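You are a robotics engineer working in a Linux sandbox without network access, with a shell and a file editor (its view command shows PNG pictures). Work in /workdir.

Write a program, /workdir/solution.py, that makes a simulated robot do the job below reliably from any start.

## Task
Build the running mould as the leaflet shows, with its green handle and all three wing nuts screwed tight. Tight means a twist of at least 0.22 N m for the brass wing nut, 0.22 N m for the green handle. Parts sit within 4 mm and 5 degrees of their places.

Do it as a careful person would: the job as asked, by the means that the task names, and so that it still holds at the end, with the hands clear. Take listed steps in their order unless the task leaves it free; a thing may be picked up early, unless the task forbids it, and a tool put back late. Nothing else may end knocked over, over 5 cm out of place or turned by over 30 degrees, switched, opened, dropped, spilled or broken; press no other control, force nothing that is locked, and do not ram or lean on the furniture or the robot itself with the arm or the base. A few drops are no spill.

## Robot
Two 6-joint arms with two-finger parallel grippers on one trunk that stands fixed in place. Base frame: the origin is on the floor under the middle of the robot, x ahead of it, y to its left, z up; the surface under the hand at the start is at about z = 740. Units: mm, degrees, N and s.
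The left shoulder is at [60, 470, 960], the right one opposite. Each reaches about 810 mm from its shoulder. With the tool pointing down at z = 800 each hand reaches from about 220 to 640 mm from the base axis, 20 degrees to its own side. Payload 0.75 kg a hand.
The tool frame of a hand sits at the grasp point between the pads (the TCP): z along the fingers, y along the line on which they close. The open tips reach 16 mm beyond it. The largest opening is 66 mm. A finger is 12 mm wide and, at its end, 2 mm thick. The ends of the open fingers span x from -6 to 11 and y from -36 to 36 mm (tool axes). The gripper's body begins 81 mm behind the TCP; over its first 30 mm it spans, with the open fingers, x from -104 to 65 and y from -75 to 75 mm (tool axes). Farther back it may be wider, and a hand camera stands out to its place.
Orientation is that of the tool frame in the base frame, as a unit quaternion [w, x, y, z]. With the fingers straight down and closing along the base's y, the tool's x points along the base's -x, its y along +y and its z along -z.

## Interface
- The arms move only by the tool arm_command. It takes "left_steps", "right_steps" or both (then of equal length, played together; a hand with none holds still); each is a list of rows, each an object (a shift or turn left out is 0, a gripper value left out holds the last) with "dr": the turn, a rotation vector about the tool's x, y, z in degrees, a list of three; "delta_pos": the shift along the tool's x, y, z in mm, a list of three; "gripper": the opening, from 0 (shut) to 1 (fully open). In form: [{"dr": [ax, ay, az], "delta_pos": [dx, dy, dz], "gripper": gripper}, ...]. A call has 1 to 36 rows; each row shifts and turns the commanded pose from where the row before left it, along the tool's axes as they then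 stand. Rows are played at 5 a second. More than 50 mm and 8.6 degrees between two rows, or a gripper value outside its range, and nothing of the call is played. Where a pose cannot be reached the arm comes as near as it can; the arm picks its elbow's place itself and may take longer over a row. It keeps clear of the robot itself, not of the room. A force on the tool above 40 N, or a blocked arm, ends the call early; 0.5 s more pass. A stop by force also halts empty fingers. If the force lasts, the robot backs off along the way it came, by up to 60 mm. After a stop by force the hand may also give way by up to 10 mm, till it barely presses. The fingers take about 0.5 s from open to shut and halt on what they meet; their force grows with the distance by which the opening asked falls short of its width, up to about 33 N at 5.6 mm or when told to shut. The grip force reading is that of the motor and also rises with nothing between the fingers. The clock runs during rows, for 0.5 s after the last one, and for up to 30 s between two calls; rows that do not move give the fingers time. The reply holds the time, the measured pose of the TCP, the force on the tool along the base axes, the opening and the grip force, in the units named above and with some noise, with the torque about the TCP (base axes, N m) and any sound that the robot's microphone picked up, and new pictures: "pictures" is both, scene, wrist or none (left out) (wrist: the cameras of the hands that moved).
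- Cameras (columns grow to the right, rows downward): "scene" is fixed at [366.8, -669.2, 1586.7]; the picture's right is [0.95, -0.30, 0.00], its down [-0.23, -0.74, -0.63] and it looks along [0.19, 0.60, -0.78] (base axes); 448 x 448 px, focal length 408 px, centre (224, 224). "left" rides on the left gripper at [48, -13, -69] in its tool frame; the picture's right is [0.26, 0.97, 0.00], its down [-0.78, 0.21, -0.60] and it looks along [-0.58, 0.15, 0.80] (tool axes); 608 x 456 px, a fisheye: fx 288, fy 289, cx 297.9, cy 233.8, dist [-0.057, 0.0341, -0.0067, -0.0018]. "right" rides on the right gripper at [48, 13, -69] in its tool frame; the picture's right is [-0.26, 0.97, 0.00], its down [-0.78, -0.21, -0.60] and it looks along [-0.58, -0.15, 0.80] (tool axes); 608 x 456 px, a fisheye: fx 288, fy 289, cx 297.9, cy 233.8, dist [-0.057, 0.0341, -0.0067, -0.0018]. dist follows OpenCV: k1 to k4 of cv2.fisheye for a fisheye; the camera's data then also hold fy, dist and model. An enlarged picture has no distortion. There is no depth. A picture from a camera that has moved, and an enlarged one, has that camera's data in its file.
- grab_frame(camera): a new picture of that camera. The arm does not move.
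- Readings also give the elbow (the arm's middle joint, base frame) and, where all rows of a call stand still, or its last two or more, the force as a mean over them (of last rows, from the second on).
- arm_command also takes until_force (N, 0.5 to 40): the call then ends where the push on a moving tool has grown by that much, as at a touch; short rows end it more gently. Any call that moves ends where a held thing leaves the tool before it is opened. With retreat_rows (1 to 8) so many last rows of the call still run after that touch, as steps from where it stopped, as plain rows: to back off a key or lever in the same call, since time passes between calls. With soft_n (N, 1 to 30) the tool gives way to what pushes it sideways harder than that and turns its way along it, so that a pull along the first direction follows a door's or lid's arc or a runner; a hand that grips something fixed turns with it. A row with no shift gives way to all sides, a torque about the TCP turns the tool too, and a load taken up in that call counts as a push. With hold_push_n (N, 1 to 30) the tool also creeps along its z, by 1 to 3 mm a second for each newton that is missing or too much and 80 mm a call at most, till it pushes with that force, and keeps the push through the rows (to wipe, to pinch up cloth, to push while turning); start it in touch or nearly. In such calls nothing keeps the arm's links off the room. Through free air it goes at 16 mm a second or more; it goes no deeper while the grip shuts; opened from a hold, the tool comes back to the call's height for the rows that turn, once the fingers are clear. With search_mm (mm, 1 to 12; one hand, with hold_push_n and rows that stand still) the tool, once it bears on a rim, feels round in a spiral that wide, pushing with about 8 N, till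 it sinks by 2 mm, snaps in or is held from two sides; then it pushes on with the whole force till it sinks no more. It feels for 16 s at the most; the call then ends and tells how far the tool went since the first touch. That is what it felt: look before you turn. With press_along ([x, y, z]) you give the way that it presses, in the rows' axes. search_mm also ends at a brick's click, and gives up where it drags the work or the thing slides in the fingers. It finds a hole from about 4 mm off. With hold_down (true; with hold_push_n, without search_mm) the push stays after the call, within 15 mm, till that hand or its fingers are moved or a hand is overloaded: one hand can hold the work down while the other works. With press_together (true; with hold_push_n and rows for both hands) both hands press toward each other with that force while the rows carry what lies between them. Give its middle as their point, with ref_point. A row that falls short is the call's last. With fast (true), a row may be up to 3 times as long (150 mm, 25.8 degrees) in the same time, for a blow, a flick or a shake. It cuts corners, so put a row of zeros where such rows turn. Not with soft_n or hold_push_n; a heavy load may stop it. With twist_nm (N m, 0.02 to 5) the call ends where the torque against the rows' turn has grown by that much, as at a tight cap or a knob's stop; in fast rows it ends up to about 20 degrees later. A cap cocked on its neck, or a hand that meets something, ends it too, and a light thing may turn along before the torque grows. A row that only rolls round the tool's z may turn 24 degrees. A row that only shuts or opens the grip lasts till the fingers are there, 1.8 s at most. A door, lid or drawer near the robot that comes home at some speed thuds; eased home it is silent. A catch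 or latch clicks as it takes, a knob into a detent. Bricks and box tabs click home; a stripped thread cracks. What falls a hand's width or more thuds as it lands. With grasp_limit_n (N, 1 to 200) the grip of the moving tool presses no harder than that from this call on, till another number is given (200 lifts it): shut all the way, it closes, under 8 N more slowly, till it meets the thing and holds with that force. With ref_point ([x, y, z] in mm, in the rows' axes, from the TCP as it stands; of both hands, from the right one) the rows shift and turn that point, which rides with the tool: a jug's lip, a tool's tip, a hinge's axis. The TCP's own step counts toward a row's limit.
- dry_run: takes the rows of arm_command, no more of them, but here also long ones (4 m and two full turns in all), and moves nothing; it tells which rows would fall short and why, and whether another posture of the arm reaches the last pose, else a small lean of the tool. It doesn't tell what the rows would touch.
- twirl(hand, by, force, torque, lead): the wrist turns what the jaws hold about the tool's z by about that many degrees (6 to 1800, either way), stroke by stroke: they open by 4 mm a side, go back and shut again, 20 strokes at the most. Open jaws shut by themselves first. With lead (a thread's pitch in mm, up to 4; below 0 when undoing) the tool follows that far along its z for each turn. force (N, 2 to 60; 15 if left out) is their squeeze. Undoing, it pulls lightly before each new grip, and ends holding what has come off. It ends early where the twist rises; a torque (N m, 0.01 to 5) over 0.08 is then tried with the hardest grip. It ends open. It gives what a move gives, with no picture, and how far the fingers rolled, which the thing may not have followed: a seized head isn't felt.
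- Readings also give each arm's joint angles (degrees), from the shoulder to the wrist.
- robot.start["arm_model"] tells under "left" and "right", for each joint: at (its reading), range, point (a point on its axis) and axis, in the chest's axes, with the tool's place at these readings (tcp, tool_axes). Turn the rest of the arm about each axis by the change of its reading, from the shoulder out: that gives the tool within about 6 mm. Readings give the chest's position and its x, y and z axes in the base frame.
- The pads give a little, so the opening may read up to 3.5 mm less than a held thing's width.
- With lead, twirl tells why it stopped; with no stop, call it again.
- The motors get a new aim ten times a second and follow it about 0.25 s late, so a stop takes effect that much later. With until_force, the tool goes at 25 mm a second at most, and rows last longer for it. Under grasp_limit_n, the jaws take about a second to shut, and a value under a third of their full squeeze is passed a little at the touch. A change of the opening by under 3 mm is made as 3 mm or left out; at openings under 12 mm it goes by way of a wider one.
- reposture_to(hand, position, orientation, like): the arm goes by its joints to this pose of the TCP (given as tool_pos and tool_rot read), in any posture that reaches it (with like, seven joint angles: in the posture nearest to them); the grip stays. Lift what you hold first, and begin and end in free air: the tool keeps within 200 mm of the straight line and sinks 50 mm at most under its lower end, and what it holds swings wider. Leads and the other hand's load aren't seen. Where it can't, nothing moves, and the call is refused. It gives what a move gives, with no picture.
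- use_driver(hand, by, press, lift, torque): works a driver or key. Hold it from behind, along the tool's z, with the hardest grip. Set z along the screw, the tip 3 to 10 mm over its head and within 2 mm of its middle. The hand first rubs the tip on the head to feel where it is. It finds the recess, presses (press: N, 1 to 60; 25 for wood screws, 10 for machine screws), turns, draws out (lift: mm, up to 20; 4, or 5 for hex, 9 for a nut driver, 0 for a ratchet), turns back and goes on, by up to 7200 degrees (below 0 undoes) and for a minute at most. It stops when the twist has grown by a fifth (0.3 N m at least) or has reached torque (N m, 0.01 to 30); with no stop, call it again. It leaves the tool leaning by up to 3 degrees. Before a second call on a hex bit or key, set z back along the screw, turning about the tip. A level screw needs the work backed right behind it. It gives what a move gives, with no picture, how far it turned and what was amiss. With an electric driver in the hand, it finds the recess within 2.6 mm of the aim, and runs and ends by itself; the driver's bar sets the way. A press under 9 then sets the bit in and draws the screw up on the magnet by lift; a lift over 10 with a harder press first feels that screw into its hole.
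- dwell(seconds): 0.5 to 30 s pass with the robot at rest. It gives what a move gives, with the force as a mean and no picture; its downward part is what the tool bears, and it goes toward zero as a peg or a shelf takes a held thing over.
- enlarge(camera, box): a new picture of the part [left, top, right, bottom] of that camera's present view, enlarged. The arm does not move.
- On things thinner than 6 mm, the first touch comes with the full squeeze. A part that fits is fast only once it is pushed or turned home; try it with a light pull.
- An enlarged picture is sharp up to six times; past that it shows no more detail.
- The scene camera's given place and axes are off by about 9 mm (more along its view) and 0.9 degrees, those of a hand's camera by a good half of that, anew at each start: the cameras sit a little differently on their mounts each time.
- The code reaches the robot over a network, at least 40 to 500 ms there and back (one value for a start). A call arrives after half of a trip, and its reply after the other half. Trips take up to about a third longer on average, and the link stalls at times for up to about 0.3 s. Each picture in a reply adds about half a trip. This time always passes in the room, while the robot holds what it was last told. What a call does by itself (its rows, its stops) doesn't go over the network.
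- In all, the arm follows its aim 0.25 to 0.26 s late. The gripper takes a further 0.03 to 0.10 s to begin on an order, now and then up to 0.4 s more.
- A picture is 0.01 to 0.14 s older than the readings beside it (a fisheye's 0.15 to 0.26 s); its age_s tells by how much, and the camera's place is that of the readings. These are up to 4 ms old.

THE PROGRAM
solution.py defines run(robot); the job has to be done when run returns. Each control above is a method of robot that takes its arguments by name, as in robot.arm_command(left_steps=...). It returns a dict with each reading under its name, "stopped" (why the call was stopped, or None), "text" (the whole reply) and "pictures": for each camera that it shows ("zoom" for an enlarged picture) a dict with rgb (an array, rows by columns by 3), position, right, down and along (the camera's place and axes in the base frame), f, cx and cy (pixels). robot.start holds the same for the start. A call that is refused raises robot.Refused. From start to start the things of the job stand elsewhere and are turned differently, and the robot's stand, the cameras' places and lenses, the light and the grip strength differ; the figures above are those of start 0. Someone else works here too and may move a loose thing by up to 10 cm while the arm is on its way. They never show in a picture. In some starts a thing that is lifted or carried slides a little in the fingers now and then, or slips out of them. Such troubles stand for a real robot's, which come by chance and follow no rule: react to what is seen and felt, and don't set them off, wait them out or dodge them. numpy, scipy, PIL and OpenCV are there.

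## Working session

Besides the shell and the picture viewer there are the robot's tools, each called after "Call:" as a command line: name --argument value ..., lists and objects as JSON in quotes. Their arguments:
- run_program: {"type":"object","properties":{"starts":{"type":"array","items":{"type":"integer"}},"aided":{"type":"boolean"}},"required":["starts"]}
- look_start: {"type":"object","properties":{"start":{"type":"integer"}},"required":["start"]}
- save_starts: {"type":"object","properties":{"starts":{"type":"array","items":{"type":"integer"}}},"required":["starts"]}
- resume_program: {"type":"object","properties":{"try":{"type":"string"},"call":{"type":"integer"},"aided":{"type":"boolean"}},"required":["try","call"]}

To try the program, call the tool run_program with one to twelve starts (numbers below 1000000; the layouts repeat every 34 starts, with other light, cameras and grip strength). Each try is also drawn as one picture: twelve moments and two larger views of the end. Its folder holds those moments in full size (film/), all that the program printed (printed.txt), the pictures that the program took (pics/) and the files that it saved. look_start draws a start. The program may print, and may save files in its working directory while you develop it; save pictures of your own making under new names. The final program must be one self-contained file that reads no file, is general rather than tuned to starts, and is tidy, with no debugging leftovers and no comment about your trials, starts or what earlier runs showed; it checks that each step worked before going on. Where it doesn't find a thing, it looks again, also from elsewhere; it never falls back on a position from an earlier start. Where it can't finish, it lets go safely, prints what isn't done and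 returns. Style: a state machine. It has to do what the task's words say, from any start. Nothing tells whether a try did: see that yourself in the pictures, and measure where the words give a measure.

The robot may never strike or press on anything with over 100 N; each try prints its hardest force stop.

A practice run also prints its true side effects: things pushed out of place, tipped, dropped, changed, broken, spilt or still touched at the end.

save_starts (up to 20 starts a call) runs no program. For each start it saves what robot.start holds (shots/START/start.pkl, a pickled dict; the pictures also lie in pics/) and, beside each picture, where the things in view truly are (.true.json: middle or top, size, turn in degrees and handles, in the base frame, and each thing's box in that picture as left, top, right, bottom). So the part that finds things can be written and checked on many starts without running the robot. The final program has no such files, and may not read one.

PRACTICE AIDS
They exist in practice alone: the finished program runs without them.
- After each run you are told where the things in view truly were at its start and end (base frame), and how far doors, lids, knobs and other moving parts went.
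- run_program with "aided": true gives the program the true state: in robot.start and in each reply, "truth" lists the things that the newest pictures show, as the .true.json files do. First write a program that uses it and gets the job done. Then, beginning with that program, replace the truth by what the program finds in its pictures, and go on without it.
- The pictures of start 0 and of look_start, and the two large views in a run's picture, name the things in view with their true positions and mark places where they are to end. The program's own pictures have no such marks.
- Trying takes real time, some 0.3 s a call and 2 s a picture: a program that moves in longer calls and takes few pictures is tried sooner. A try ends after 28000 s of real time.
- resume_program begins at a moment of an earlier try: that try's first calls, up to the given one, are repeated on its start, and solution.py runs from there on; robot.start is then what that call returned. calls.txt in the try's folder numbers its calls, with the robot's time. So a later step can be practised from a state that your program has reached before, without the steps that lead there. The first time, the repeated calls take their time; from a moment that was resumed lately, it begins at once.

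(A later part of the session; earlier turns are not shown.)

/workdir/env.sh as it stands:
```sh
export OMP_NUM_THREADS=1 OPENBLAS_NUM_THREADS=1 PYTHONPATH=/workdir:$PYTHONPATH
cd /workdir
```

View /workdir/tmp/a.png

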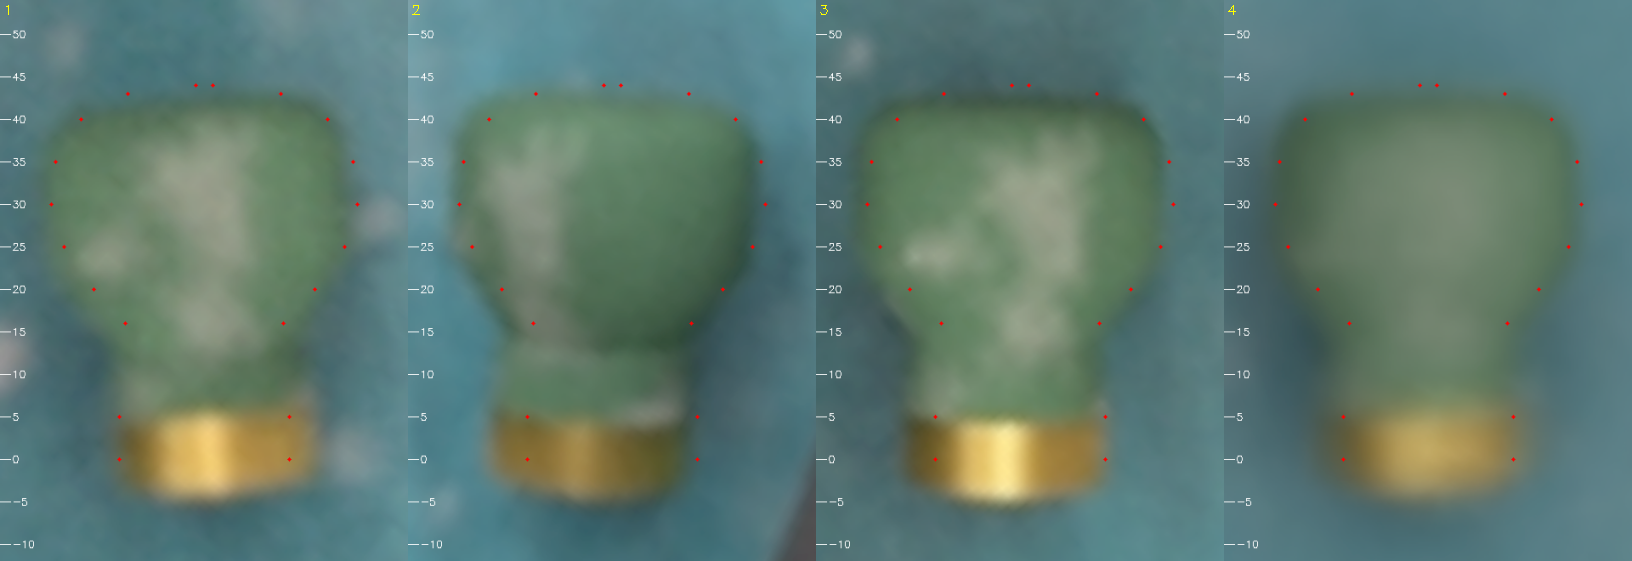

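```bash
. /workdir/env.sh; wc -l src/*.py
```

```text
    39 src/dev0.py
    53 src/dev1.py
    30 src/e2.py
    11 src/e3.py
    22 src/e4.py
    30 src/e5.py
    13 src/e6.py
     5 src/e7.py
     9 src/e8.py
     7 src/go.py
    45 src/kin0.py
   113 src/p1_geometry.py
   186 src/p2_shapes.py
   199 src/p3_vision.py
   282 src/p4_arms.py
   209 src/p5_motion.py
   192 src/p6_finding.py
   367 src/p7_planning.py
   220 src/p8_handling.py
   332 src/p9_building.py
   163 src/p9z_job.py
    75 src/vis0.py
    67 src/x0.py
    15 src/x1.py
    14 src/x2.py
    14 src/x3.py
    20 src/x4.py
     9 src/x5.py
    21 src/x6.py
    10 src/x7.py
  2772 total
```

```bash
. /workdir/env.sh; cat src/p1*.py src/p2*.py
```

```text
"""Builds the running mould of the leaflet with two soft arms and their hand cameras.

The program calibrates both arms on the bench's texture, finds the parts by fitting their
shapes to the pictures, and then runs a state machine with one state for each step of the job.
Lengths are in mm and angles in degrees; poses are 4 x 4 matrices in the base frame.
"""
import collections
import copy
import enum
import functools
import itertools

import cv2
import numpy as np
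from scipy.linalg import block_diag
from scipy.spatial import ConvexHull
from scipy.spatial.transform import Rotation

BENCH = 740.0
X, Y, Z = np.eye(3)


# ---------------------------------------------------------------- geometry

def rx(angle):
    c, s = np.cos(np.radians(angle)), np.sin(np.radians(angle))
    return np.array([[1, 0, 0], [0, c, -s], [0, s, c]])


def ry(angle):
    c, s = np.cos(np.radians(angle)), np.sin(np.radians(angle))
    return np.array([[c, 0, s], [0, 1, 0], [-s, 0, c]])


def rz(angle):
    c, s = np.cos(np.radians(angle)), np.sin(np.radians(angle))
    return np.array([[c, -s, 0], [s, c, 0], [0, 0, 1]])


def rmat(vector):
    return cv2.Rodrigues(np.radians(np.asarray(vector, float)))[0]


def rvec(R):
    return np.degrees(Rotation.from_matrix(R[:3, :3]).as_rotvec())


def pose(R=None, p=None):
    T = np.eye(4)
    if R is not None:
        T[:3, :3] = R
    if p is not None:
        T[:3, 3] = p
    return T


def inv(T):
    return pose(T[:3, :3].T, -T[:3, :3].T @ T[:3, 3])


def apply(T, points):
    return np.asarray(points) @ T[:3, :3].T + T[:3, 3]


def shifted(T, by):
    T = T.copy()
    T[..., :3, 3] += by
    return T


def turned(T, R, about):
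    return pose(R @ T[:3, :3], about + R @ (T[:3, 3] - about))


def blend(A, B, share):
    turn = rmat(share * rvec(B[:3, :3] @ A[:3, :3].T))
    return pose(turn @ A[:3, :3], A[:3, 3] + share * (B[:3, 3] - A[:3, 3]))


def norm(v):
    return np.linalg.norm(v, axis=-1)


def unit(v):
    v = np.asarray(v, float)
    return v / np.maximum(norm(v)[..., None], 1e-12)


def angle_between(a, b):
    return float(np.degrees(np.arccos(np.clip(unit(a) @ unit(b), -1, 1))))


def azimuth(v):
    return float(np.degrees(np.arctan2(v[1], v[0])))


def gap(A, B):
    """Distance and angle between two poses."""
    return float(norm(A[:3, 3] - B[:3, 3])), float(norm(rvec(A[:3, :3] @ B[:3, :3].T)))


def swing(a, b):
    """The least rotation that turns direction a into b."""
    return rmat(unit(np.cross(a, b)) * angle_between(a, b))


def frame(z, y, p):
    """The pose at p with this z axis and its y axis nearest to y."""
    z = unit(z)
    x = unit(np.cross(y, z))
    return pose(np.array([x, np.cross(z, x), z]).T, p)


# ---------------------------------------------------------------- shapes

class Shape:
    """Convex solids, for hiding and for collisions, and the edges that a camera sees of them."""

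    def __init__(self):
        self.hulls, self.edges, self.lathes = [], [], []

    def solid(self, corners):
        self.hulls.append(np.asarray(corners, float))
        return self

    def line(self, points, closed=False):
        points = np.asarray(points, float)
        self.edges += list(zip(points, np.roll(points, -1, 0)))[:None if closed else -1]
        return self

    def prism(self, axis, span, outline, pieces=None, sharp=None):
        """An outline drawn out along an axis; a hollow outline needs its convex pieces."""
        ends = [np.insert(np.array(outline, float), axis, at, 1) for at in span]
        self.line(ends[0], True).line(ends[1], True)
        self.edges += [(ends[0][i], ends[1][i]) for i in sharp or range(len(outline))]
        for piece in pieces or [outline]:
            self.solid(np.vstack([np.insert(np.array(piece, float), axis, at, 1) for at in span]))
        return self

    def box(self, x, y, z):
        return self.prism(2, z, rectangle(x, y))

    def block(self, x, y, z):
        return self.solid(list(itertools.product(x, y, z)))

    def ring(self, x, y, z, radius):
        return self.line(circle(radius, 20, z) + [x, y, 0], True)

    def lathe(self, x, y, profile, count=24):
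        """A convex turned body about a vertical axis, from its (radius, height) profile."""
        self.lathes.append(np.vstack([circle(radius, count, z) for radius, z in profile]) + [x, y, 0])
        return self.solid(np.vstack([circle(radius, count // 2, z) for radius, z in profile]) + [x, y, 0])

    def stud(self, x, y, foot, top):
        return self.lathe(x, y, [(STUD, foot), (STUD, top)], 16)

    def done(self, spacing=6.0):
        planes, skin = [], []
        for corners in self.hulls:
            hull = ConvexHull(corners)
            planes.append(np.unique(hull.equations.round(5), axis=0))
            skin.append(corners[hull.vertices])
            for i, j in {tuple(sorted(e)) for t in hull.simplices for e in itertools.combinations(t, 2)}:
                count = int(norm(corners[i] - corners[j]) / spacing) + 2
                skin.append(np.linspace(corners[i], corners[j], count)[1:-1])
        self.planes = np.vstack(planes).astype(np.float32)
        self.first = np.cumsum([0] + [len(p) for p in planes[:-1]])
        skin = np.vstack(skin)
        self.skin = skin[np.unique((skin / (0.6 * spacing)).round(), axis=0, return_index=True)[1]]
        self.corners = np.vstack(self.hulls)
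        self.centre = (self.corners.min(0) + self.corners.max(0)) / 2
        self.half = self.corners.max(0) - self.centre
        self.radius = norm(self.corners - self.centre).max()
        self.edges = np.array(self.edges).reshape(-1, 2, 3)
        return self

    def distance(self, points):
        """How far points lie outside at the least; below 0 inside."""
        heights = self.planes[:, :3] @ points.T.astype(np.float32) + self.planes[:, 3:]
        return np.maximum.reduceat(heights, self.first).min(0)

    def hides(self, eye, points, grow=-0.2):
        """Which points the shape, grown by so much, hides from the eye."""
        outside = (self.planes[:, :3] @ eye + self.planes[:, 3] - grow).astype(np.float32)[:, None]
        rate = self.planes[:, :3] @ (points - eye).T.astype(np.float32)
        rate[np.abs(rate) < 1e-6] = 1e-6
        at = -outside / rate
        enter = np.maximum.reduceat(np.where(rate < 0, at, 0), self.first)
        leave = np.minimum.reduceat(np.where(rate > 0, at, 1), self.first)
        return (np.maximum(enter, 0) < np.minimum(leave, 1)).any(0)

    def contours(self, eye):
        """The edges, with the outlines that the turned bodies show to this eye."""
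        found = [self.edges]
        for points in self.lathes:
            towards = unit(points.mean(0) - eye)
            local = (points - eye) @ frame(towards, np.eye(3)[np.abs(towards).argmin()], eye)[:3, :3]
            rim = points[cv2.convexHull((local[:, :2] / local[:, 2:]).astype(np.float32), returnPoints=False)[:, 0]]
            found.append(np.stack([rim, np.roll(rim, -1, 0)], 1))
        return np.vstack(found)


def rectangle(a, b):
    return [(a[0], b[0]), (a[1], b[0]), (a[1], b[1]), (a[0], b[1])]


def circle(radius, count, z=0.0):
    turn = np.arange(count) * 2 * np.pi / count
    return np.stack([radius * np.cos(turn), radius * np.sin(turn), np.full(count, z)], 1)


STUD = 3.7
CENTRE_STUD, STOCK_STUD = np.array([0.0, 8.0]), np.array([0.0, 140.0])
LOW_STUD, HIGH_STUD = np.array([-110.0, 0.0]), np.array([110.0, 0.0])
ARCH = [(0, 17), (1, 20.5), (4, 21.6), (7, 20.4), (9, 21.5), (11, 25.1), (15, 26.4), (18, 25.9), (27, 30.1),
        (37, 33.1), (47, 34.6), (60, 35.1)]


def arch(first, last, drop):
    half = [(along * (last - first) / 120, height - drop) for along, height in ARCH]
    return [(first + a, b) for a, b in half] + [(last - a, b) for a, b in half[-2::-1]]


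def arch_pieces(curve, near, far, foot, top):
    return [rectangle((near, curve[0][0]), (foot, top)), rectangle((curve[-1][0], far), (foot, top)),
            rectangle((near, far), (curve[11][1], top)),
            [curve[2], curve[5], curve[9], (curve[9][0], top), (near, top)],
            [curve[-3], curve[-6], curve[-10], (curve[-10][0], top), (far, top)]]


def slipper_shape():
    shape = Shape().box((-130, 130), (-25, 25), (0, 17.6)).stud(*CENTRE_STUD, 17.6, 78.9)
    for side, top in ((-1, 71.8), (1, 83.8)):
        shape.box((110 * side - 15.8, 110 * side + 15.8), (-19.8, 19.8), (17.6, top)).stud(110 * side, 0, top, top + 19)
        shape.prism(1, (-22, 22), [(9.7 * side, 17.6), (34 * side, 17.6), (22.2 * side, 39.5), (9.7 * side, 39.5)])
    return shape.done()


def stock_shape():
    curve = arch(23, 143, 0)
    outline = [(143, 0), (167, 0), (167, 70), (-54, 70), (-54, 0), (-34, 0), (-34, 18), (18, 18), (18, 0), (23, 0)]
    pieces = arch_pieces(curve, 18, 167, 0, 70) + [rectangle((-54, -34), (0, 70)), rectangle((-54, 23), (18, 70))]
    return Shape().prism(0, (-9, 9), outline + curve, pieces, range(10)).ring(0, 0, 70, 4.4).stud(0, 132, 70, 102.7).done()


def template_shape():
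    curve = arch(25.5, 141, 2.2)
    outline = [(141, 2), (157, 2), (157, 70), (20, 70), (20, 2), (25.5, 2)]
    shape = Shape().prism(0, (9.5, 11.5), outline + curve, arch_pieces(curve, 20, 157, 2, 72), range(6))
    shape.box((-11.5, 11.5), (-20, 157), (70, 72)).box((-11.5, -9.5), (20, 157), (56, 70))
    for y, z in itertools.product((0, 132), (70, 72)):
        shape.ring(0, y, z, 5)
    return shape.done()


def brace_shape():
    return Shape().box((-103, 103), (-12, 12), (0, 11.6)).ring(-89, 0, 11.6, 5.1).ring(89, 0, 11.6, 5.1).done()


def nut_shape():
    shape = Shape().lathe(0, 0, [(8, 0), (6.6, 9.1)])
    shape.ring(0, 0, 0, 8).ring(0, 0, 0, 4.4).ring(0, 0, 9.1, 6.6).ring(0, 0, 9.1, 4.4)
    wing = [(7.6, 1.2), (12.1, 2), (19.1, 9), (20.6, 15.1), (18.1, 19.2), (13, 18.7), (6.3, 9.3)]
    for side in (-1, 1):
        shape.prism(1, (-1.7, 1.7), [(side * x, z) for x, z in wing])
    return shape.done(4)


def handle_shape():
    bulb = [(9.3, 16), (13, 20), (16.5, 25), (18, 30), (17.5, 35), (14.5, 40), (9, 43), (1, 44)]
    return Shape().lathe(0, 0, [(10, 0), (10, 5), (9.3, 16)]).lathe(0, 0, bulb).ring(0, 0, 5, 10).done()


def rest_shape():
    return Shape().box((-30, 30), (-97.5, 97.5), (0, 9.5)).box((-8, 8), (-77.3, 77.3), (9.5, 82)).done()


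def leaflet_shape():
    face = [(-210, -96.5, 0), (210, -96.5, 0), (210, 29, 267), (-210, 29, 267)]
    return Shape().line(face, True).solid(face + [(-210, 96.5, 0), (210, 96.5, 0)]).done(12)


@functools.cache
def hand_shape(width, whole=True):
    """A gripper opened so many mm, or only its fingers, in the tool frame."""
    shape = Shape()
    levels = [(16, (-2.3, 8.3), (0, 2)), (-35, (-21, 20), (4.3, 22)), (-55, (-29, 30), (6, 26.5)), (-74, (-21, 21), (6, 26.5))]
    for side in (-1, 1):
        shape.solid([(x, side * (width / 2 + y), z) for z, xs, ys in levels for x in xs for y in ys])
    if whole:
        shape.block((-37, 33), (-78, 78), (-104, -74)).block((40, 68), (-32, 32), (-100, -66))
        shape.block((-117, 45), (-28, 28), (-150, -96))
    return shape.done(5)


SHAPES = dict(slipper=slipper_shape(), stock=stock_shape(), template=template_shape(), brace=brace_shape(),
              nut=nut_shape(), handle=handle_shape(), rest=rest_shape(), leaflet=leaflet_shape())
```

```bash
. /workdir/env.sh; cat src/p3*.py src/p4*.py
```

```text
# ---------------------------------------------------------------- pictures and fitting

class Body:
    """A shape at a pose; once it is mounted, it moves with its base."""

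    def __init__(self, name, shape, T):
        self.name, self.shape, self.base, self.seat = name, shape, None, T

    @property
    def T(self):
        return self.seat if self.base is None else self.base.T @ self.seat

    @T.setter
    def T(self, T):
        self.seat = T if self.base is None else inv(self.base.T) @ T

    def mount(self, base):
        T, self.base = self.T, base
        self.T = T

    @property
    def centre(self):
        return apply(self.T, self.shape.centre)

    def at(self, T):
        return Body(self.name, self.shape, T)


class View:
    """A picture, the pose of its camera, and the parts of the robot that may be in its way."""

    def __init__(self, picture, T, blinds=()):
        self.rgb, self.T, self.blinds = picture['rgb'], T, list(blinds)
        self.focal = np.array([picture['f'], picture.get('fy', picture['f'])])
        self.middle = np.array([picture['cx'], picture['cy']]) - 0.5
        self.lens = picture.get('dist')
        self.size = np.array(self.rgb.shape[1::-1])
        self.cache = {}

    @property
    def centre(self):
        return self.T[:3, 3]

    def _stretch(self, angle):
        k, a = self.lens, np.minimum(angle * angle, 1.8)
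        return 1 + a * (k[0] + a * (k[1] + a * (k[2] + a * k[3])))

    def project(self, points):
        local = (points - self.T[:3, 3]) @ self.T[:3, :3]
        if self.lens is None:
            return local[..., :2] / np.maximum(local[..., 2:], 1e-3) * self.focal + self.middle
        off = np.maximum(norm(local[..., :2]), 1e-9)
        angle = np.arctan2(off, local[..., 2])
        return local[..., :2] * (angle * self._stretch(angle) / off)[..., None] * self.focal + self.middle

    def rays(self, pixels):
        flat = (pixels - self.middle) / self.focal
        if self.lens is None:
            local = unit(np.concatenate([flat, np.ones_like(flat[..., :1])], -1))
        else:
            angle = off = np.maximum(norm(flat), 1e-9)[..., None]
            for _ in range(5):
                angle = off / self._stretch(angle)
            local = np.concatenate([flat / off * np.sin(angle), np.cos(angle)], -1)
        return local @ self.T[:3, :3].T

    def ground(self, pixels, z=BENCH):
        rays = self.rays(pixels)
        return self.centre + rays * (z - self.centre[2]) / np.minimum(rays[..., 2:], -1e-3)

    def shows(self, pixels, margin=3):
        inside = ((pixels >= margin) & (pixels < self.size - 1 - margin)).all(-1)
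        if self.lens is not None:
            inside &= norm(pixels - self.middle) < IMAGE_CIRCLE - margin
        return inside

    def sees(self, points, bodies=()):
        """Which points lie in the picture with none of these bodies or the robot before them."""
        seen = self.shows(self.project(points))
        for body, grow in [(b, -0.2) for b in bodies] + [(b, 0.8) for b in self.blinds]:
            towards = body.centre - self.centre
            along = np.clip((points - self.centre) @ towards / norm(points - self.centre) ** 2, 0, 1)
            near = seen & (norm((points - self.centre) * along[:, None] - towards) < body.shape.radius + 2)
            if near.any():
                back = inv(body.T)
                seen[near] = ~body.shape.hides(apply(back, self.centre), apply(back, points[near]), grow)
        return seen

    def smooth(self):
        if 'smooth' not in self.cache:
            self.cache['smooth'] = cv2.GaussianBlur(np.sqrt(self.rgb.astype(np.float32) + 8), (0, 0), 0.7)
        return self.cache['smooth']


IMAGE_CIRCLE = 292


def sample(image, pixels):
    """The image between its pixels; pixels has two leading axes."""
    return cv2.remap(image, pixels.astype(np.float32), None, cv2.INTER_LINEAR, borderMode=cv2.BORDER_REPLICATE)


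def edge_points(view, body, bodies, spacing):
    """Points so many pixels apart on the body's visible edges: their edge, share along it and place."""
    edges = body.shape.contours(apply(inv(body.T), view.centre))
    whole = np.flatnonzero(np.isfinite(edges).all((1, 2)))
    ends = apply(body.T, edges[whole])
    lengths = norm(np.diff(unit(ends - view.centre), axis=1))[:, 0] * view.focal[0]
    run = np.concatenate([[0], np.cumsum(lengths)])
    at = np.arange(spacing / 2, run[-1], spacing)
    index = np.searchsorted(run, at) - 1
    share = (at - run[index]) / lengths[index]
    points = ends[index, 0] + share[:, None] * (ends[index, 1] - ends[index, 0])
    seen = view.sees(points, bodies)
    return whole[index[seen]], share[seen], edges[whole[index[seen]]]


class Edges:
    """The steps of colour that a picture shows across a body's edges, up to reach pixels off."""

    def __init__(self, view, body, bodies, reach, spacing=5.0):
        self.view, self.body = view, body
        self.index, self.share, ends = edge_points(view, body, bodies, spacing)
        self.points = ends[:, 0] + self.share[:, None] * (ends[:, 1] - ends[:, 0])
        if not len(ends):
            return
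        self.pixels = view.project(apply(body.T, self.points))
        along = unit(view.project(apply(body.T, self.points + 0.1 * unit(ends[:, 1] - ends[:, 0]))) - self.pixels)
        self.across = along[:, ::-1] * [1, -1]
        offsets = np.arange(-reach - 2, reach + 3)
        line = self.pixels[:, None] + self.across[:, None] * offsets[:, None]
        profile = sum(sample(view.smooth(), line + k * along[:, None]) for k in (-1.5, 0, 1.5)) / 3
        step = norm(profile[:, 2:] - profile[:, :-2])
        left, mid, right = step[:, :-2], step[:, 1:-1], step[:, 2:]
        peak = (mid >= left) & (mid > right) & view.shows(line[:, 2:-2])
        strength = np.where(peak, np.clip((mid - 0.22) / 0.6, 0, 1), 0)
        place = offsets[2:-2] + 0.5 * (right - left) / np.maximum(2 * mid - left - right, 1e-6)
        best = np.argsort(-np.where(peak, mid, 0), 1)[:, :4]
        self.strength = np.take_along_axis(strength, best, 1)
        self.offset = np.take_along_axis(np.where(peak, place, 0), best, 1)

    def misses(self, width):
        """For each point: how far it lies from its likeliest step, and that step's weight."""
        moved = ((self.view.project(apply(self.body.T, self.points)) - self.pixels) * self.across).sum(1)
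        miss = moved[:, None] - self.offset
        weight = self.strength / (1 + (miss / width) ** 2) ** 2
        best = weight.argmax(1)[:, None]
        return np.take_along_axis(miss, best, 1)[:, 0], np.take_along_axis(weight, best, 1)[:, 0]

    def slopes(self):
        """The points in the room, and how their misses grow as they move along its axes."""
        points = apply(self.body.T, self.points)
        pixels = self.view.project(points + 0.01 * np.vstack([np.zeros(3), np.eye(3)])[:, None])
        return points, ((pixels[1:] - pixels[0]) * self.across).sum(-1).T / 0.01


def nudge(thing, step):
    thing.T = shifted(turned(thing.T, rmat(step[3:]), thing.centre), step[:3])


def slack(shifts, turns, axes=np.eye(3)):
    """The weight of a guess that may be off by so much along and about these axes."""
    return block_diag(*(axes @ np.diag(np.ones(3) / np.square(off)) @ axes.T for off in (shifts, turns)))


def fit(views, loose, fixed=(), reaches=(8, 4, 2), spacing=5.0):
    """Moves bodies till their edges lie on those in the pictures; loose maps each to its slack.

    Returns for each body the share of its edge points that found an edge, and their number.
    """
    bodies = sorted(loose, key=lambda body: body.base is None)
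    seats = [body.seat for body in bodies]
    slot = {body: slice(6 * i, 6 * i + 6) for i, body in enumerate(bodies)}
    prior = block_diag(*(loose[body] for body in bodies))
    for reach in reaches:
        found = [Edges(view, body, bodies + list(fixed), reach, spacing) for view in views for body in bodies]
        found = [edges for edges in found if len(edges.points)]
        for width in (0.7 * reach, 0.45 * reach, 0.35 * reach):
            guesses = [body.at(body.T @ inv(body.seat) @ seat) for body, seat in zip(bodies, seats)]
            drift = np.concatenate([np.r_[b.centre - g.centre, rvec(b.T[:3, :3] @ g.T[:3, :3].T)] for b, g in zip(bodies, guesses)])
            H, g = prior, prior @ drift
            for edges in found:
                miss, weight = edges.misses(width)
                points, slopes = edges.slopes()
                J = np.zeros((len(miss), len(prior)))
                for body in {edges.body, edges.body.base} & set(bodies):
                    J[:, slot[body]] = np.hstack([slopes, np.radians(np.cross(points - body.centre, slopes))])
                weight = weight / (0.7 + 0.3 * reach) ** 2
                H, g = H + J.T @ (J * weight[:, None]), g + J.T @ (weight * miss)
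            step = -np.linalg.solve(H, g)
            for body in bodies:
                nudge(body, step[slot[body]])
    result = {}
    for body in bodies:
        weights = np.concatenate([edges.misses(1.5)[1] for edges in found if edges.body is body] + [[]])
        result[body] = float(weights.sum() / max(len(weights), 1)), len(weights)
    return result


# ---------------------------------------------------------------- arms

LIMITS = np.array([[-170, 170], [-100, 69.5], [4, 172], [-172, 172], [5, 124], [-172, 172]], float)
FRICTION, LOAD_FRICTION = np.array([0.26, 0.13, 0.13, 0.08, 0.07, 0.29]), 0.48
SOFTNESS = np.array([0, 0.107, 0.099, 0.4, 0.29, 0])
MASSES = dict(slipper=0.22, stock=0.12, template=0.1, brace=0.04, nut=0.015, handle=0.02)
ERROR_SIZES = np.array([2.5] * 6 + [1.5, 1.5, 3, 0.5, 0.5] + [5] * 3 + [0.5] * 3)
UPPER_ARM, FOREARM, HAND = np.array([59.55, 0, 300]), 300.0, 199.7
OPEN, TIP, PAD_X = 66.0, 16.0, 3.0


def picture_pose(picture):
    axes = np.array([picture['right'], picture['down'], picture['along']]).T
    return pose(Rotation.from_matrix(axes).as_matrix(), picture['position'])


class Arm:
    """An arm's readings, what it was told, and the errors that lie between its readings and the room."""

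    def __init__(self, name, start):
        self.name, self.side = name, 1 if name == 'right' else -1
        self.shoulder = np.array([60.0, -470 * self.side, 960])
        self.errors = np.zeros(len(ERROR_SIZES))
        self.picture = start['pictures'][name]
        self.mount = inv(self.reported(start)) @ picture_pose(self.picture)
        self.read(start)
        self.opening, self.adrift, self.push = OPEN, True, 0.0
        self.load = self.hold = self.grasp = self.sureness = None
        self.told(self.aim_for(self.q))

    def reported(self, reply):
        w, x, y, z = reply[self.name + '_tool_rot']
        return pose(Rotation.from_quat([x, y, z, w]).as_matrix(), reply[self.name + '_tool_pos'])

    def read(self, reply):
        self.q = self.fused(np.delete(np.array(reply[self.name + '_joint angles'], float), 2), self.reported(reply))
        self.width, self.twist = reply[self.name + '_width'], -reply[self.name + '_wrist_torque'][2]

    def fused(self, q, T):
        """Joint angles that agree best with these angles and this reported pose."""
        axes, points, reached = self.chain(q)
        J = np.vstack([np.radians(np.cross(axes, reached[:3, 3] - points)).T, axes.T])
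        miss = np.r_[T[:3, 3] - reached[:3, 3], rvec(T[:3, :3] @ reached[:3, :3].T)]
        weight = np.repeat([0.1, 0.035], 3) ** -2.0
        return q + np.linalg.solve(J.T @ (J * weight[:, None]) + np.eye(6) / 0.03 ** 2, J.T @ (weight * miss))

    def chain(self, q):
        """The joints' axes, a point on each, and the tool's pose, as the robot reckons them."""
        waist = rz(self.side * q[0])
        elbow = self.shoulder + waist @ ry(q[1]) @ UPPER_ARM
        forearm = waist @ ry(q[1] + q[2])
        wrist = elbow + forearm[:, 2] * FOREARM
        rolled = forearm @ rz(self.side * q[3])
        R = rolled @ ry(q[4]) @ rz(self.side * q[5])
        axes = [self.side * Z, waist[:, 1], waist[:, 1], self.side * forearm[:, 2], rolled[:, 1], self.side * R[:, 2]]
        return np.array(axes), np.array([self.shoulder] * 2 + [elbow] + [wrist] * 3), pose(R, wrist + R[:, 2] * HAND)

    def aim_for(self, q, way=0):
        """The aim that brings the soft joints to a posture against weight and friction, each moving this way."""
        axes, points, T = self.chain(q)
        weights = [(0.81, points[2], 2), (1.09, points[3], 3), (0.95, apply(T, [-27, 0, -80]), 6),
                   (-self.push / 9.81, apply(T, TIP * Z), 6)]
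        if self.load:
            weights.append((MASSES[self.load.name], apply(T @ self.hold, self.load.shape.centre), 6))
        sag = SOFTNESS * sum(mass * (np.cross(place - points, 9.81e-3 * Z) * axes).sum(1) * (np.arange(6) < joints)
                             for mass, place, joints in weights)
        return q + sag + way * (FRICTION + LOAD_FRICTION * np.abs(sag))

    def told(self, aim):
        self.aim, self.sent = aim, self.chain(aim)[2]

    def row(self, aim):
        """The row that takes the arm's aim there; what the robot rounds off is made up in the next."""
        step = inv(self.sent) @ self.chain(aim)[2]
        moving = np.r_[[(aim != self.aim)[:5].any()] * 5, (aim != self.aim).any()]
        shift, turn = np.split(np.r_[step[:3, 3].round(1), rvec(step).round(2)] * moving, 2)
        self.aim, self.sent = aim, self.sent @ pose(rmat(turn), shift)
        return dict(delta_pos=shift.tolist(), dr=turn.tolist(), gripper=self.opening / OPEN)

    def base(self):
        tilt = rmat([*self.errors[9:11], 0])
        return pose(tilt, self.shoulder + self.errors[6:9] - tilt @ self.shoulder)

    def tool(self, q=None):
        """Where the tool truly is at these readings."""
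        return self.base() @ self.chain((self.q if q is None else q) + self.errors[:6])[2]

    def eye(self):
        """The camera's true pose in the tool frame."""
        return pose(rmat(self.errors[14:]), self.errors[11:14]) @ self.mount

    def camera(self, q=None):
        return self.tool(q) @ self.eye()

    def postures(self, poses):
        """The readings at which the tool truly has these poses; nan where it cannot get."""
        poses = inv(self.base()) @ poses
        wrist = poses[..., :3, 3] - HAND * poses[..., :3, 2] - self.shoulder
        waist, out, upper = np.arctan2(wrist[..., 1], wrist[..., 0]), norm(wrist[..., :2]), norm(UPPER_ARM)
        cosine = (norm(wrist) ** 2 - upper ** 2 - FOREARM ** 2) / (2 * upper * FOREARM)
        bend = np.arccos(np.where(np.abs(cosine) <= 1, cosine, np.nan))
        lean = np.arctan2(out, wrist[..., 2]) - np.arctan2(FOREARM * np.sin(bend), upper + FOREARM * np.cos(bend))
        cw, sw, cp, sp = np.cos(waist), np.sin(waist), np.cos(lean + bend), np.sin(lean + bend)
        forearm = np.stack([cw * cp, sw * cp, -sp, -sw, cw, 0 * cw, cw * sp, sw * sp, cp], -1).reshape(cw.shape + (3, 3))
        M, kink = forearm @ poses[..., :3, :3], np.arctan2(UPPER_ARM[0], UPPER_ARM[2])
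        q = np.stack([self.side * waist, lean - kink, bend + kink, self.side * np.arctan2(M[..., 1, 2], M[..., 0, 2]),
                      np.arccos(np.clip(M[..., 2, 2], -1, 1)), self.side * np.arctan2(M[..., 2, 1], -M[..., 2, 0])], -1)
        q = (np.degrees(q) - self.errors[:6] + 180) % 360 - 180
        return np.where(((q > LIMITS[:, 0]) & (q < LIMITS[:, 1])).all(-1)[..., None], q, np.nan)

    def spared(self, goal):
        """A posture with the tool at the goal's place that spares the shoulder a small move, in which it would jerk."""
        stuck = self.q[1] - goal[1]
        if abs(stuck) > 0.5:
            return goal
        axes, points, T = self.chain(goal)
        J = np.vstack([np.radians(np.cross(axes, T[:3, 3] - points)).T, 1.2 * axes.T])
        return goal + np.insert(np.linalg.lstsq(np.delete(J, 1, 1), -stuck * J[:, 1], rcond=None)[0], 1, stuck)

    def effort(self, a, b):
        """How many rows at full speed lie between two postures."""
        poses = [self.chain(q)[2] for q in np.linspace(a, b, 4)]
        return 3 * max(max(np.array(gap(A, B)) / [43, 7.4]) for A, B in zip(poses, poses[1:]))

    def bridge(self, a, b):
        """The aims that lead from aim a to aim b in steps that a row can take."""
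        if (a[:5] == b[:5]).all():
            short = abs(a[5] - b[5]) < 23
        else:
            short = (np.array(gap(self.chain(a)[2], self.chain(b)[2])) < [49, 8.4]).all() and np.abs(a - b).max() < 25
        return [b] if short else self.bridge(a, (a + b) / 2) + self.bridge((a + b) / 2, b)

    def raised(self, q, rise):
        """A posture like q with the hand about so much higher."""
        lean = np.degrees(rise / max(norm((self.chain(q)[1][3] - self.shoulder)[:2]), 250))
        return np.clip(q + [0, -lean, 0, 0, lean * np.cos(np.radians(q[3])), 0], LIMITS[:, 0], LIMITS[:, 1])

    def hand(self, T=None, width=None, whole=True):
        shape = hand_shape(round(self.width if width is None else width), whole)
        return Body(self.name, shape, self.tool() if T is None else T)

    def limbs(self, q=None):
        """Points along the arm, each the middle of a ball of radius LIMB."""
        points, T = self.chain((self.q if q is None else q) + self.errors[:6])[1:]
        return apply(self.base(), np.vstack([np.linspace(points[1], points[2], 7), np.linspace(points[2], points[3], 9)[1:],
                                             points[3] + 40 * T[:3, 2]]))


LIMB = 42.0


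# ---------------------------------------------------------------- calibration on the bench's texture

MAP_STEP, MAP_CORNER, MAP_SIZE = 1.25, np.array([150.0, -800.0]), (600, 1280)


def disc(size):
    return cv2.getStructuringElement(cv2.MORPH_ELLIPSE, (size, size))


def bench_pixels(view):
    """The picture's log brightness, and where it shows the bare bench."""
    red, green, blue = np.moveaxis(np.log(cv2.GaussianBlur(view.rgb.astype(np.float32), (0, 0), 0.8) + 4), 2, 0)
    teal, cool = (green + blue) / 2 - red, blue - green
    core = (teal > 0.3) & (green > 3.55) & (cool > -0.2)
    if core.sum() < 500:
        return red, np.zeros_like(core)
    usual_teal, usual_cool = np.median(teal[core]), np.median(cool[core])
    core = (teal > 0.4 * usual_teal) & (green > 3.55) & (cool > usual_cool - 0.25)
    bench = cv2.morphologyEx(cv2.morphologyEx(core.astype(np.uint8), cv2.MORPH_OPEN, disc(3)), cv2.MORPH_CLOSE, disc(11))
    other = ((teal < -0.1) | (cool < usual_cool - 0.35) | (green < 3.4)).astype(np.uint8)
    return red, cv2.erode(bench & ~cv2.morphologyEx(other, cv2.MORPH_OPEN, disc(2)), disc(7)) > 0


def bench_map(view):
    """The bench's fine texture as this view shows it from above, and where it shows it."""
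    cells = (np.moveaxis(np.mgrid[:MAP_SIZE[0]:4, :MAP_SIZE[1]:4], 0, 2) + 1.5) * MAP_STEP + MAP_CORNER
    points = np.insert(cells, 2, BENCH, 2)
    blur = norm(points - view.centre) ** 2 / (view.centre[2] - BENCH) / view.focal[0]
    coarse = np.dstack([view.project(points), blur]).astype(np.float32)
    fine = cv2.resize(coarse, MAP_SIZE[::-1], interpolation=cv2.INTER_LINEAR)
    brightness, bench = bench_pixels(view)
    shown = cv2.remap(bench.astype(np.float32), fine[..., :2].copy(), None, cv2.INTER_NEAREST) * (fine[..., 2] < 3.2)
    texture = sample(np.ascontiguousarray(brightness), fine[..., :2]) * shown
    near, wide = (cv2.GaussianBlur(texture, (0, 0), s) / (cv2.GaussianBlur(shown, (0, 0), s) + 1e-4) for s in (1, 7))
    return (near - wide) * shown, shown


def matching_spots(first, second, reach, half=14, stride=22):
    """Pairs of places on two maps of the bench that show the same spot."""
    size, rim = 2 * half + 1, half + reach
    usable = (cv2.blur(first[1], (size, size)) > 0.93) & (cv2.blur(second[1], (size, size)) > (0.93 if reach < 10 else 0.5))
    pairs = []
    for i, j in np.argwhere(usable[rim:-rim:stride, rim:-rim:stride]) * stride + rim:
        likeness = cv2.matchTemplate(second[0][i - rim:i + rim + 1, j - rim:j + rim + 1],
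                                     first[0][i - half:i + half + 1, j - half:j + half + 1], cv2.TM_CCOEFF_NORMED)
        a, b = np.unravel_index(likeness.argmax(), likeness.shape)
        if not 0.6 < likeness[a, b] < 0.9999 or min(a, b) == 0 or max(a, b) == 2 * reach:
            continue
        c = likeness[a - 1:a + 2, b - 1:b + 2]
        twist = (c[2, 2] + c[0, 0] - c[2, 0] - c[0, 2]) / 4
        bend = -np.array([[c[2, 1] + c[0, 1] - 2 * c[1, 1], twist], [twist, c[1, 2] + c[1, 0] - 2 * c[1, 1]]])
        if np.linalg.eigvalsh(bend)[0] > 0.015:
            shift = np.linalg.solve(bend, [c[2, 1] - c[0, 1], c[1, 2] - c[1, 0]]) / 2 + [a - reach, b - reach]
            pairs.append([[i, j], shift + [i, j]])
    if len(pairs) < 8:
        return None
    pairs = np.array(pairs) * MAP_STEP + MAP_CORNER
    agree = cv2.findHomography(pairs[:, 0], pairs[:, 1], cv2.RANSAC, 1.0 if reach < 10 else 2.0)[1].ravel() > 0
    return np.insert(pairs[agree], 2, BENCH, 2) if agree.sum() >= 8 else None


def ground_slopes(view, pixels):
    """Where pixels lie on the bench, and how these places move with the view's six degrees of freedom."""
    points = view.ground(pixels)
    ray = points - view.centre
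    moves = np.concatenate([np.broadcast_to(np.eye(3), (len(ray), 3, 3)), np.radians(np.cross(np.eye(3), ray[:, None]))], 1)
    return points[:, :2], (moves[..., :2] - moves[..., 2:] * (ray[:, :2] / ray[:, 2:])[:, None]).transpose(0, 2, 1)


def difference(A, B):
    return np.r_[A[:3, 3] - B[:3, 3], rvec(A[:3, :3] @ B[:3, :3].T)]


def adjust(arms, views, matches, width):
    """One step of the bundle adjustment of the views' poses and the arms' errors; returns the misses."""
    count, first = len(ERROR_SIZES), 6 * len(views)
    H, g, misses = np.zeros((first + 2 * count,) * 2), np.zeros(first + 2 * count), []

    def add(slots, J, miss, weight):
        H[np.ix_(slots, slots)] += J.T @ (J * weight[:, None])
        g[slots] += J.T @ (weight * miss)

    for i, j, *pixels in matches:
        (here, A), (there, B) = ground_slopes(views[i], pixels[0]), ground_slopes(views[j], pixels[1])
        misses.append(norm(here - there))
        add(np.r_[6 * i:6 * i + 6, 6 * j:6 * j + 6], np.concatenate([A, -B], 2).reshape(-1, 12), (here - there).ravel(),
            np.repeat(2 / (1 + (misses[-1] / width) ** 2), 2))
    for k, arm in enumerate(arms):
        slots, errors = first + count * k + np.arange(count), arm.errors
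        add(slots, np.eye(count), errors, ERROR_SIZES ** -2.0)
        for i, view in enumerate(views):
            if view.arm is arm:
                expected, slopes = arm.camera(view.q), []
                for step in 0.01 * np.eye(count):
                    arm.errors = errors + step
                    slopes.append(difference(expected, arm.camera(view.q)) / 0.01)
                arm.errors, miss = errors, difference(view.T, expected) / VIEW_SLACK
                add(np.r_[6 * i:6 * i + 6, slots], np.hstack([np.eye(6), np.transpose(slopes)]) / VIEW_SLACK[:, None], miss,
                    np.full(6, 1 / (1 + miss @ miss / 100)))
    step = -np.linalg.solve(H, g)
    for i, view in enumerate(views):
        nudge(view, step[6 * i:6 * i + 6])
    for k, arm in enumerate(arms):
        arm.errors = arm.errors + step[first + count * k:][:count]
    return np.concatenate(misses)


VIEW_SLACK = np.repeat([0.3, 0.08], 3)


def calibrate(arms, views):
    """Finds the arms' errors from the bench's texture; tells whether the views then agree."""
    for reach in (52, 36, 12, 4):
        maps = [bench_map(view) for view in views]
        shown = np.array([m[1][::16, ::16].ravel() for m in maps])
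        overlap = shown @ shown.T * (1 - np.eye(len(views)))
        across = overlap * [[a.arm is not b.arm for a in views] for b in views]
        pairs = {tuple(sorted((i, j))) for table, most in ((overlap, 5), (across, 2))
                 for i, row in enumerate(table) for j in np.argsort(-row)[:most] if row[j] > 20}
        spots = {(i, j): matching_spots(maps[i], maps[j], reach) for i, j in pairs}
        matches = [(i, j, views[i].project(s[:, 0]), views[j].project(s[:, 1])) for (i, j), s in spots.items() if s is not None]
        if not matches:
            return False
        for width in (reach, reach / 2, reach / 4, 2, 1):
            misses = adjust(arms, views, matches, width)
    for view in views:
        view.blinds = [view.arm.hand(view.T @ inv(view.arm.eye()), view.width, False)]
    linked = {k for match in matches for k in match[:2]}
    return np.median(misses) < 0.5 and len(linked) > 0.7 * len(views)
```

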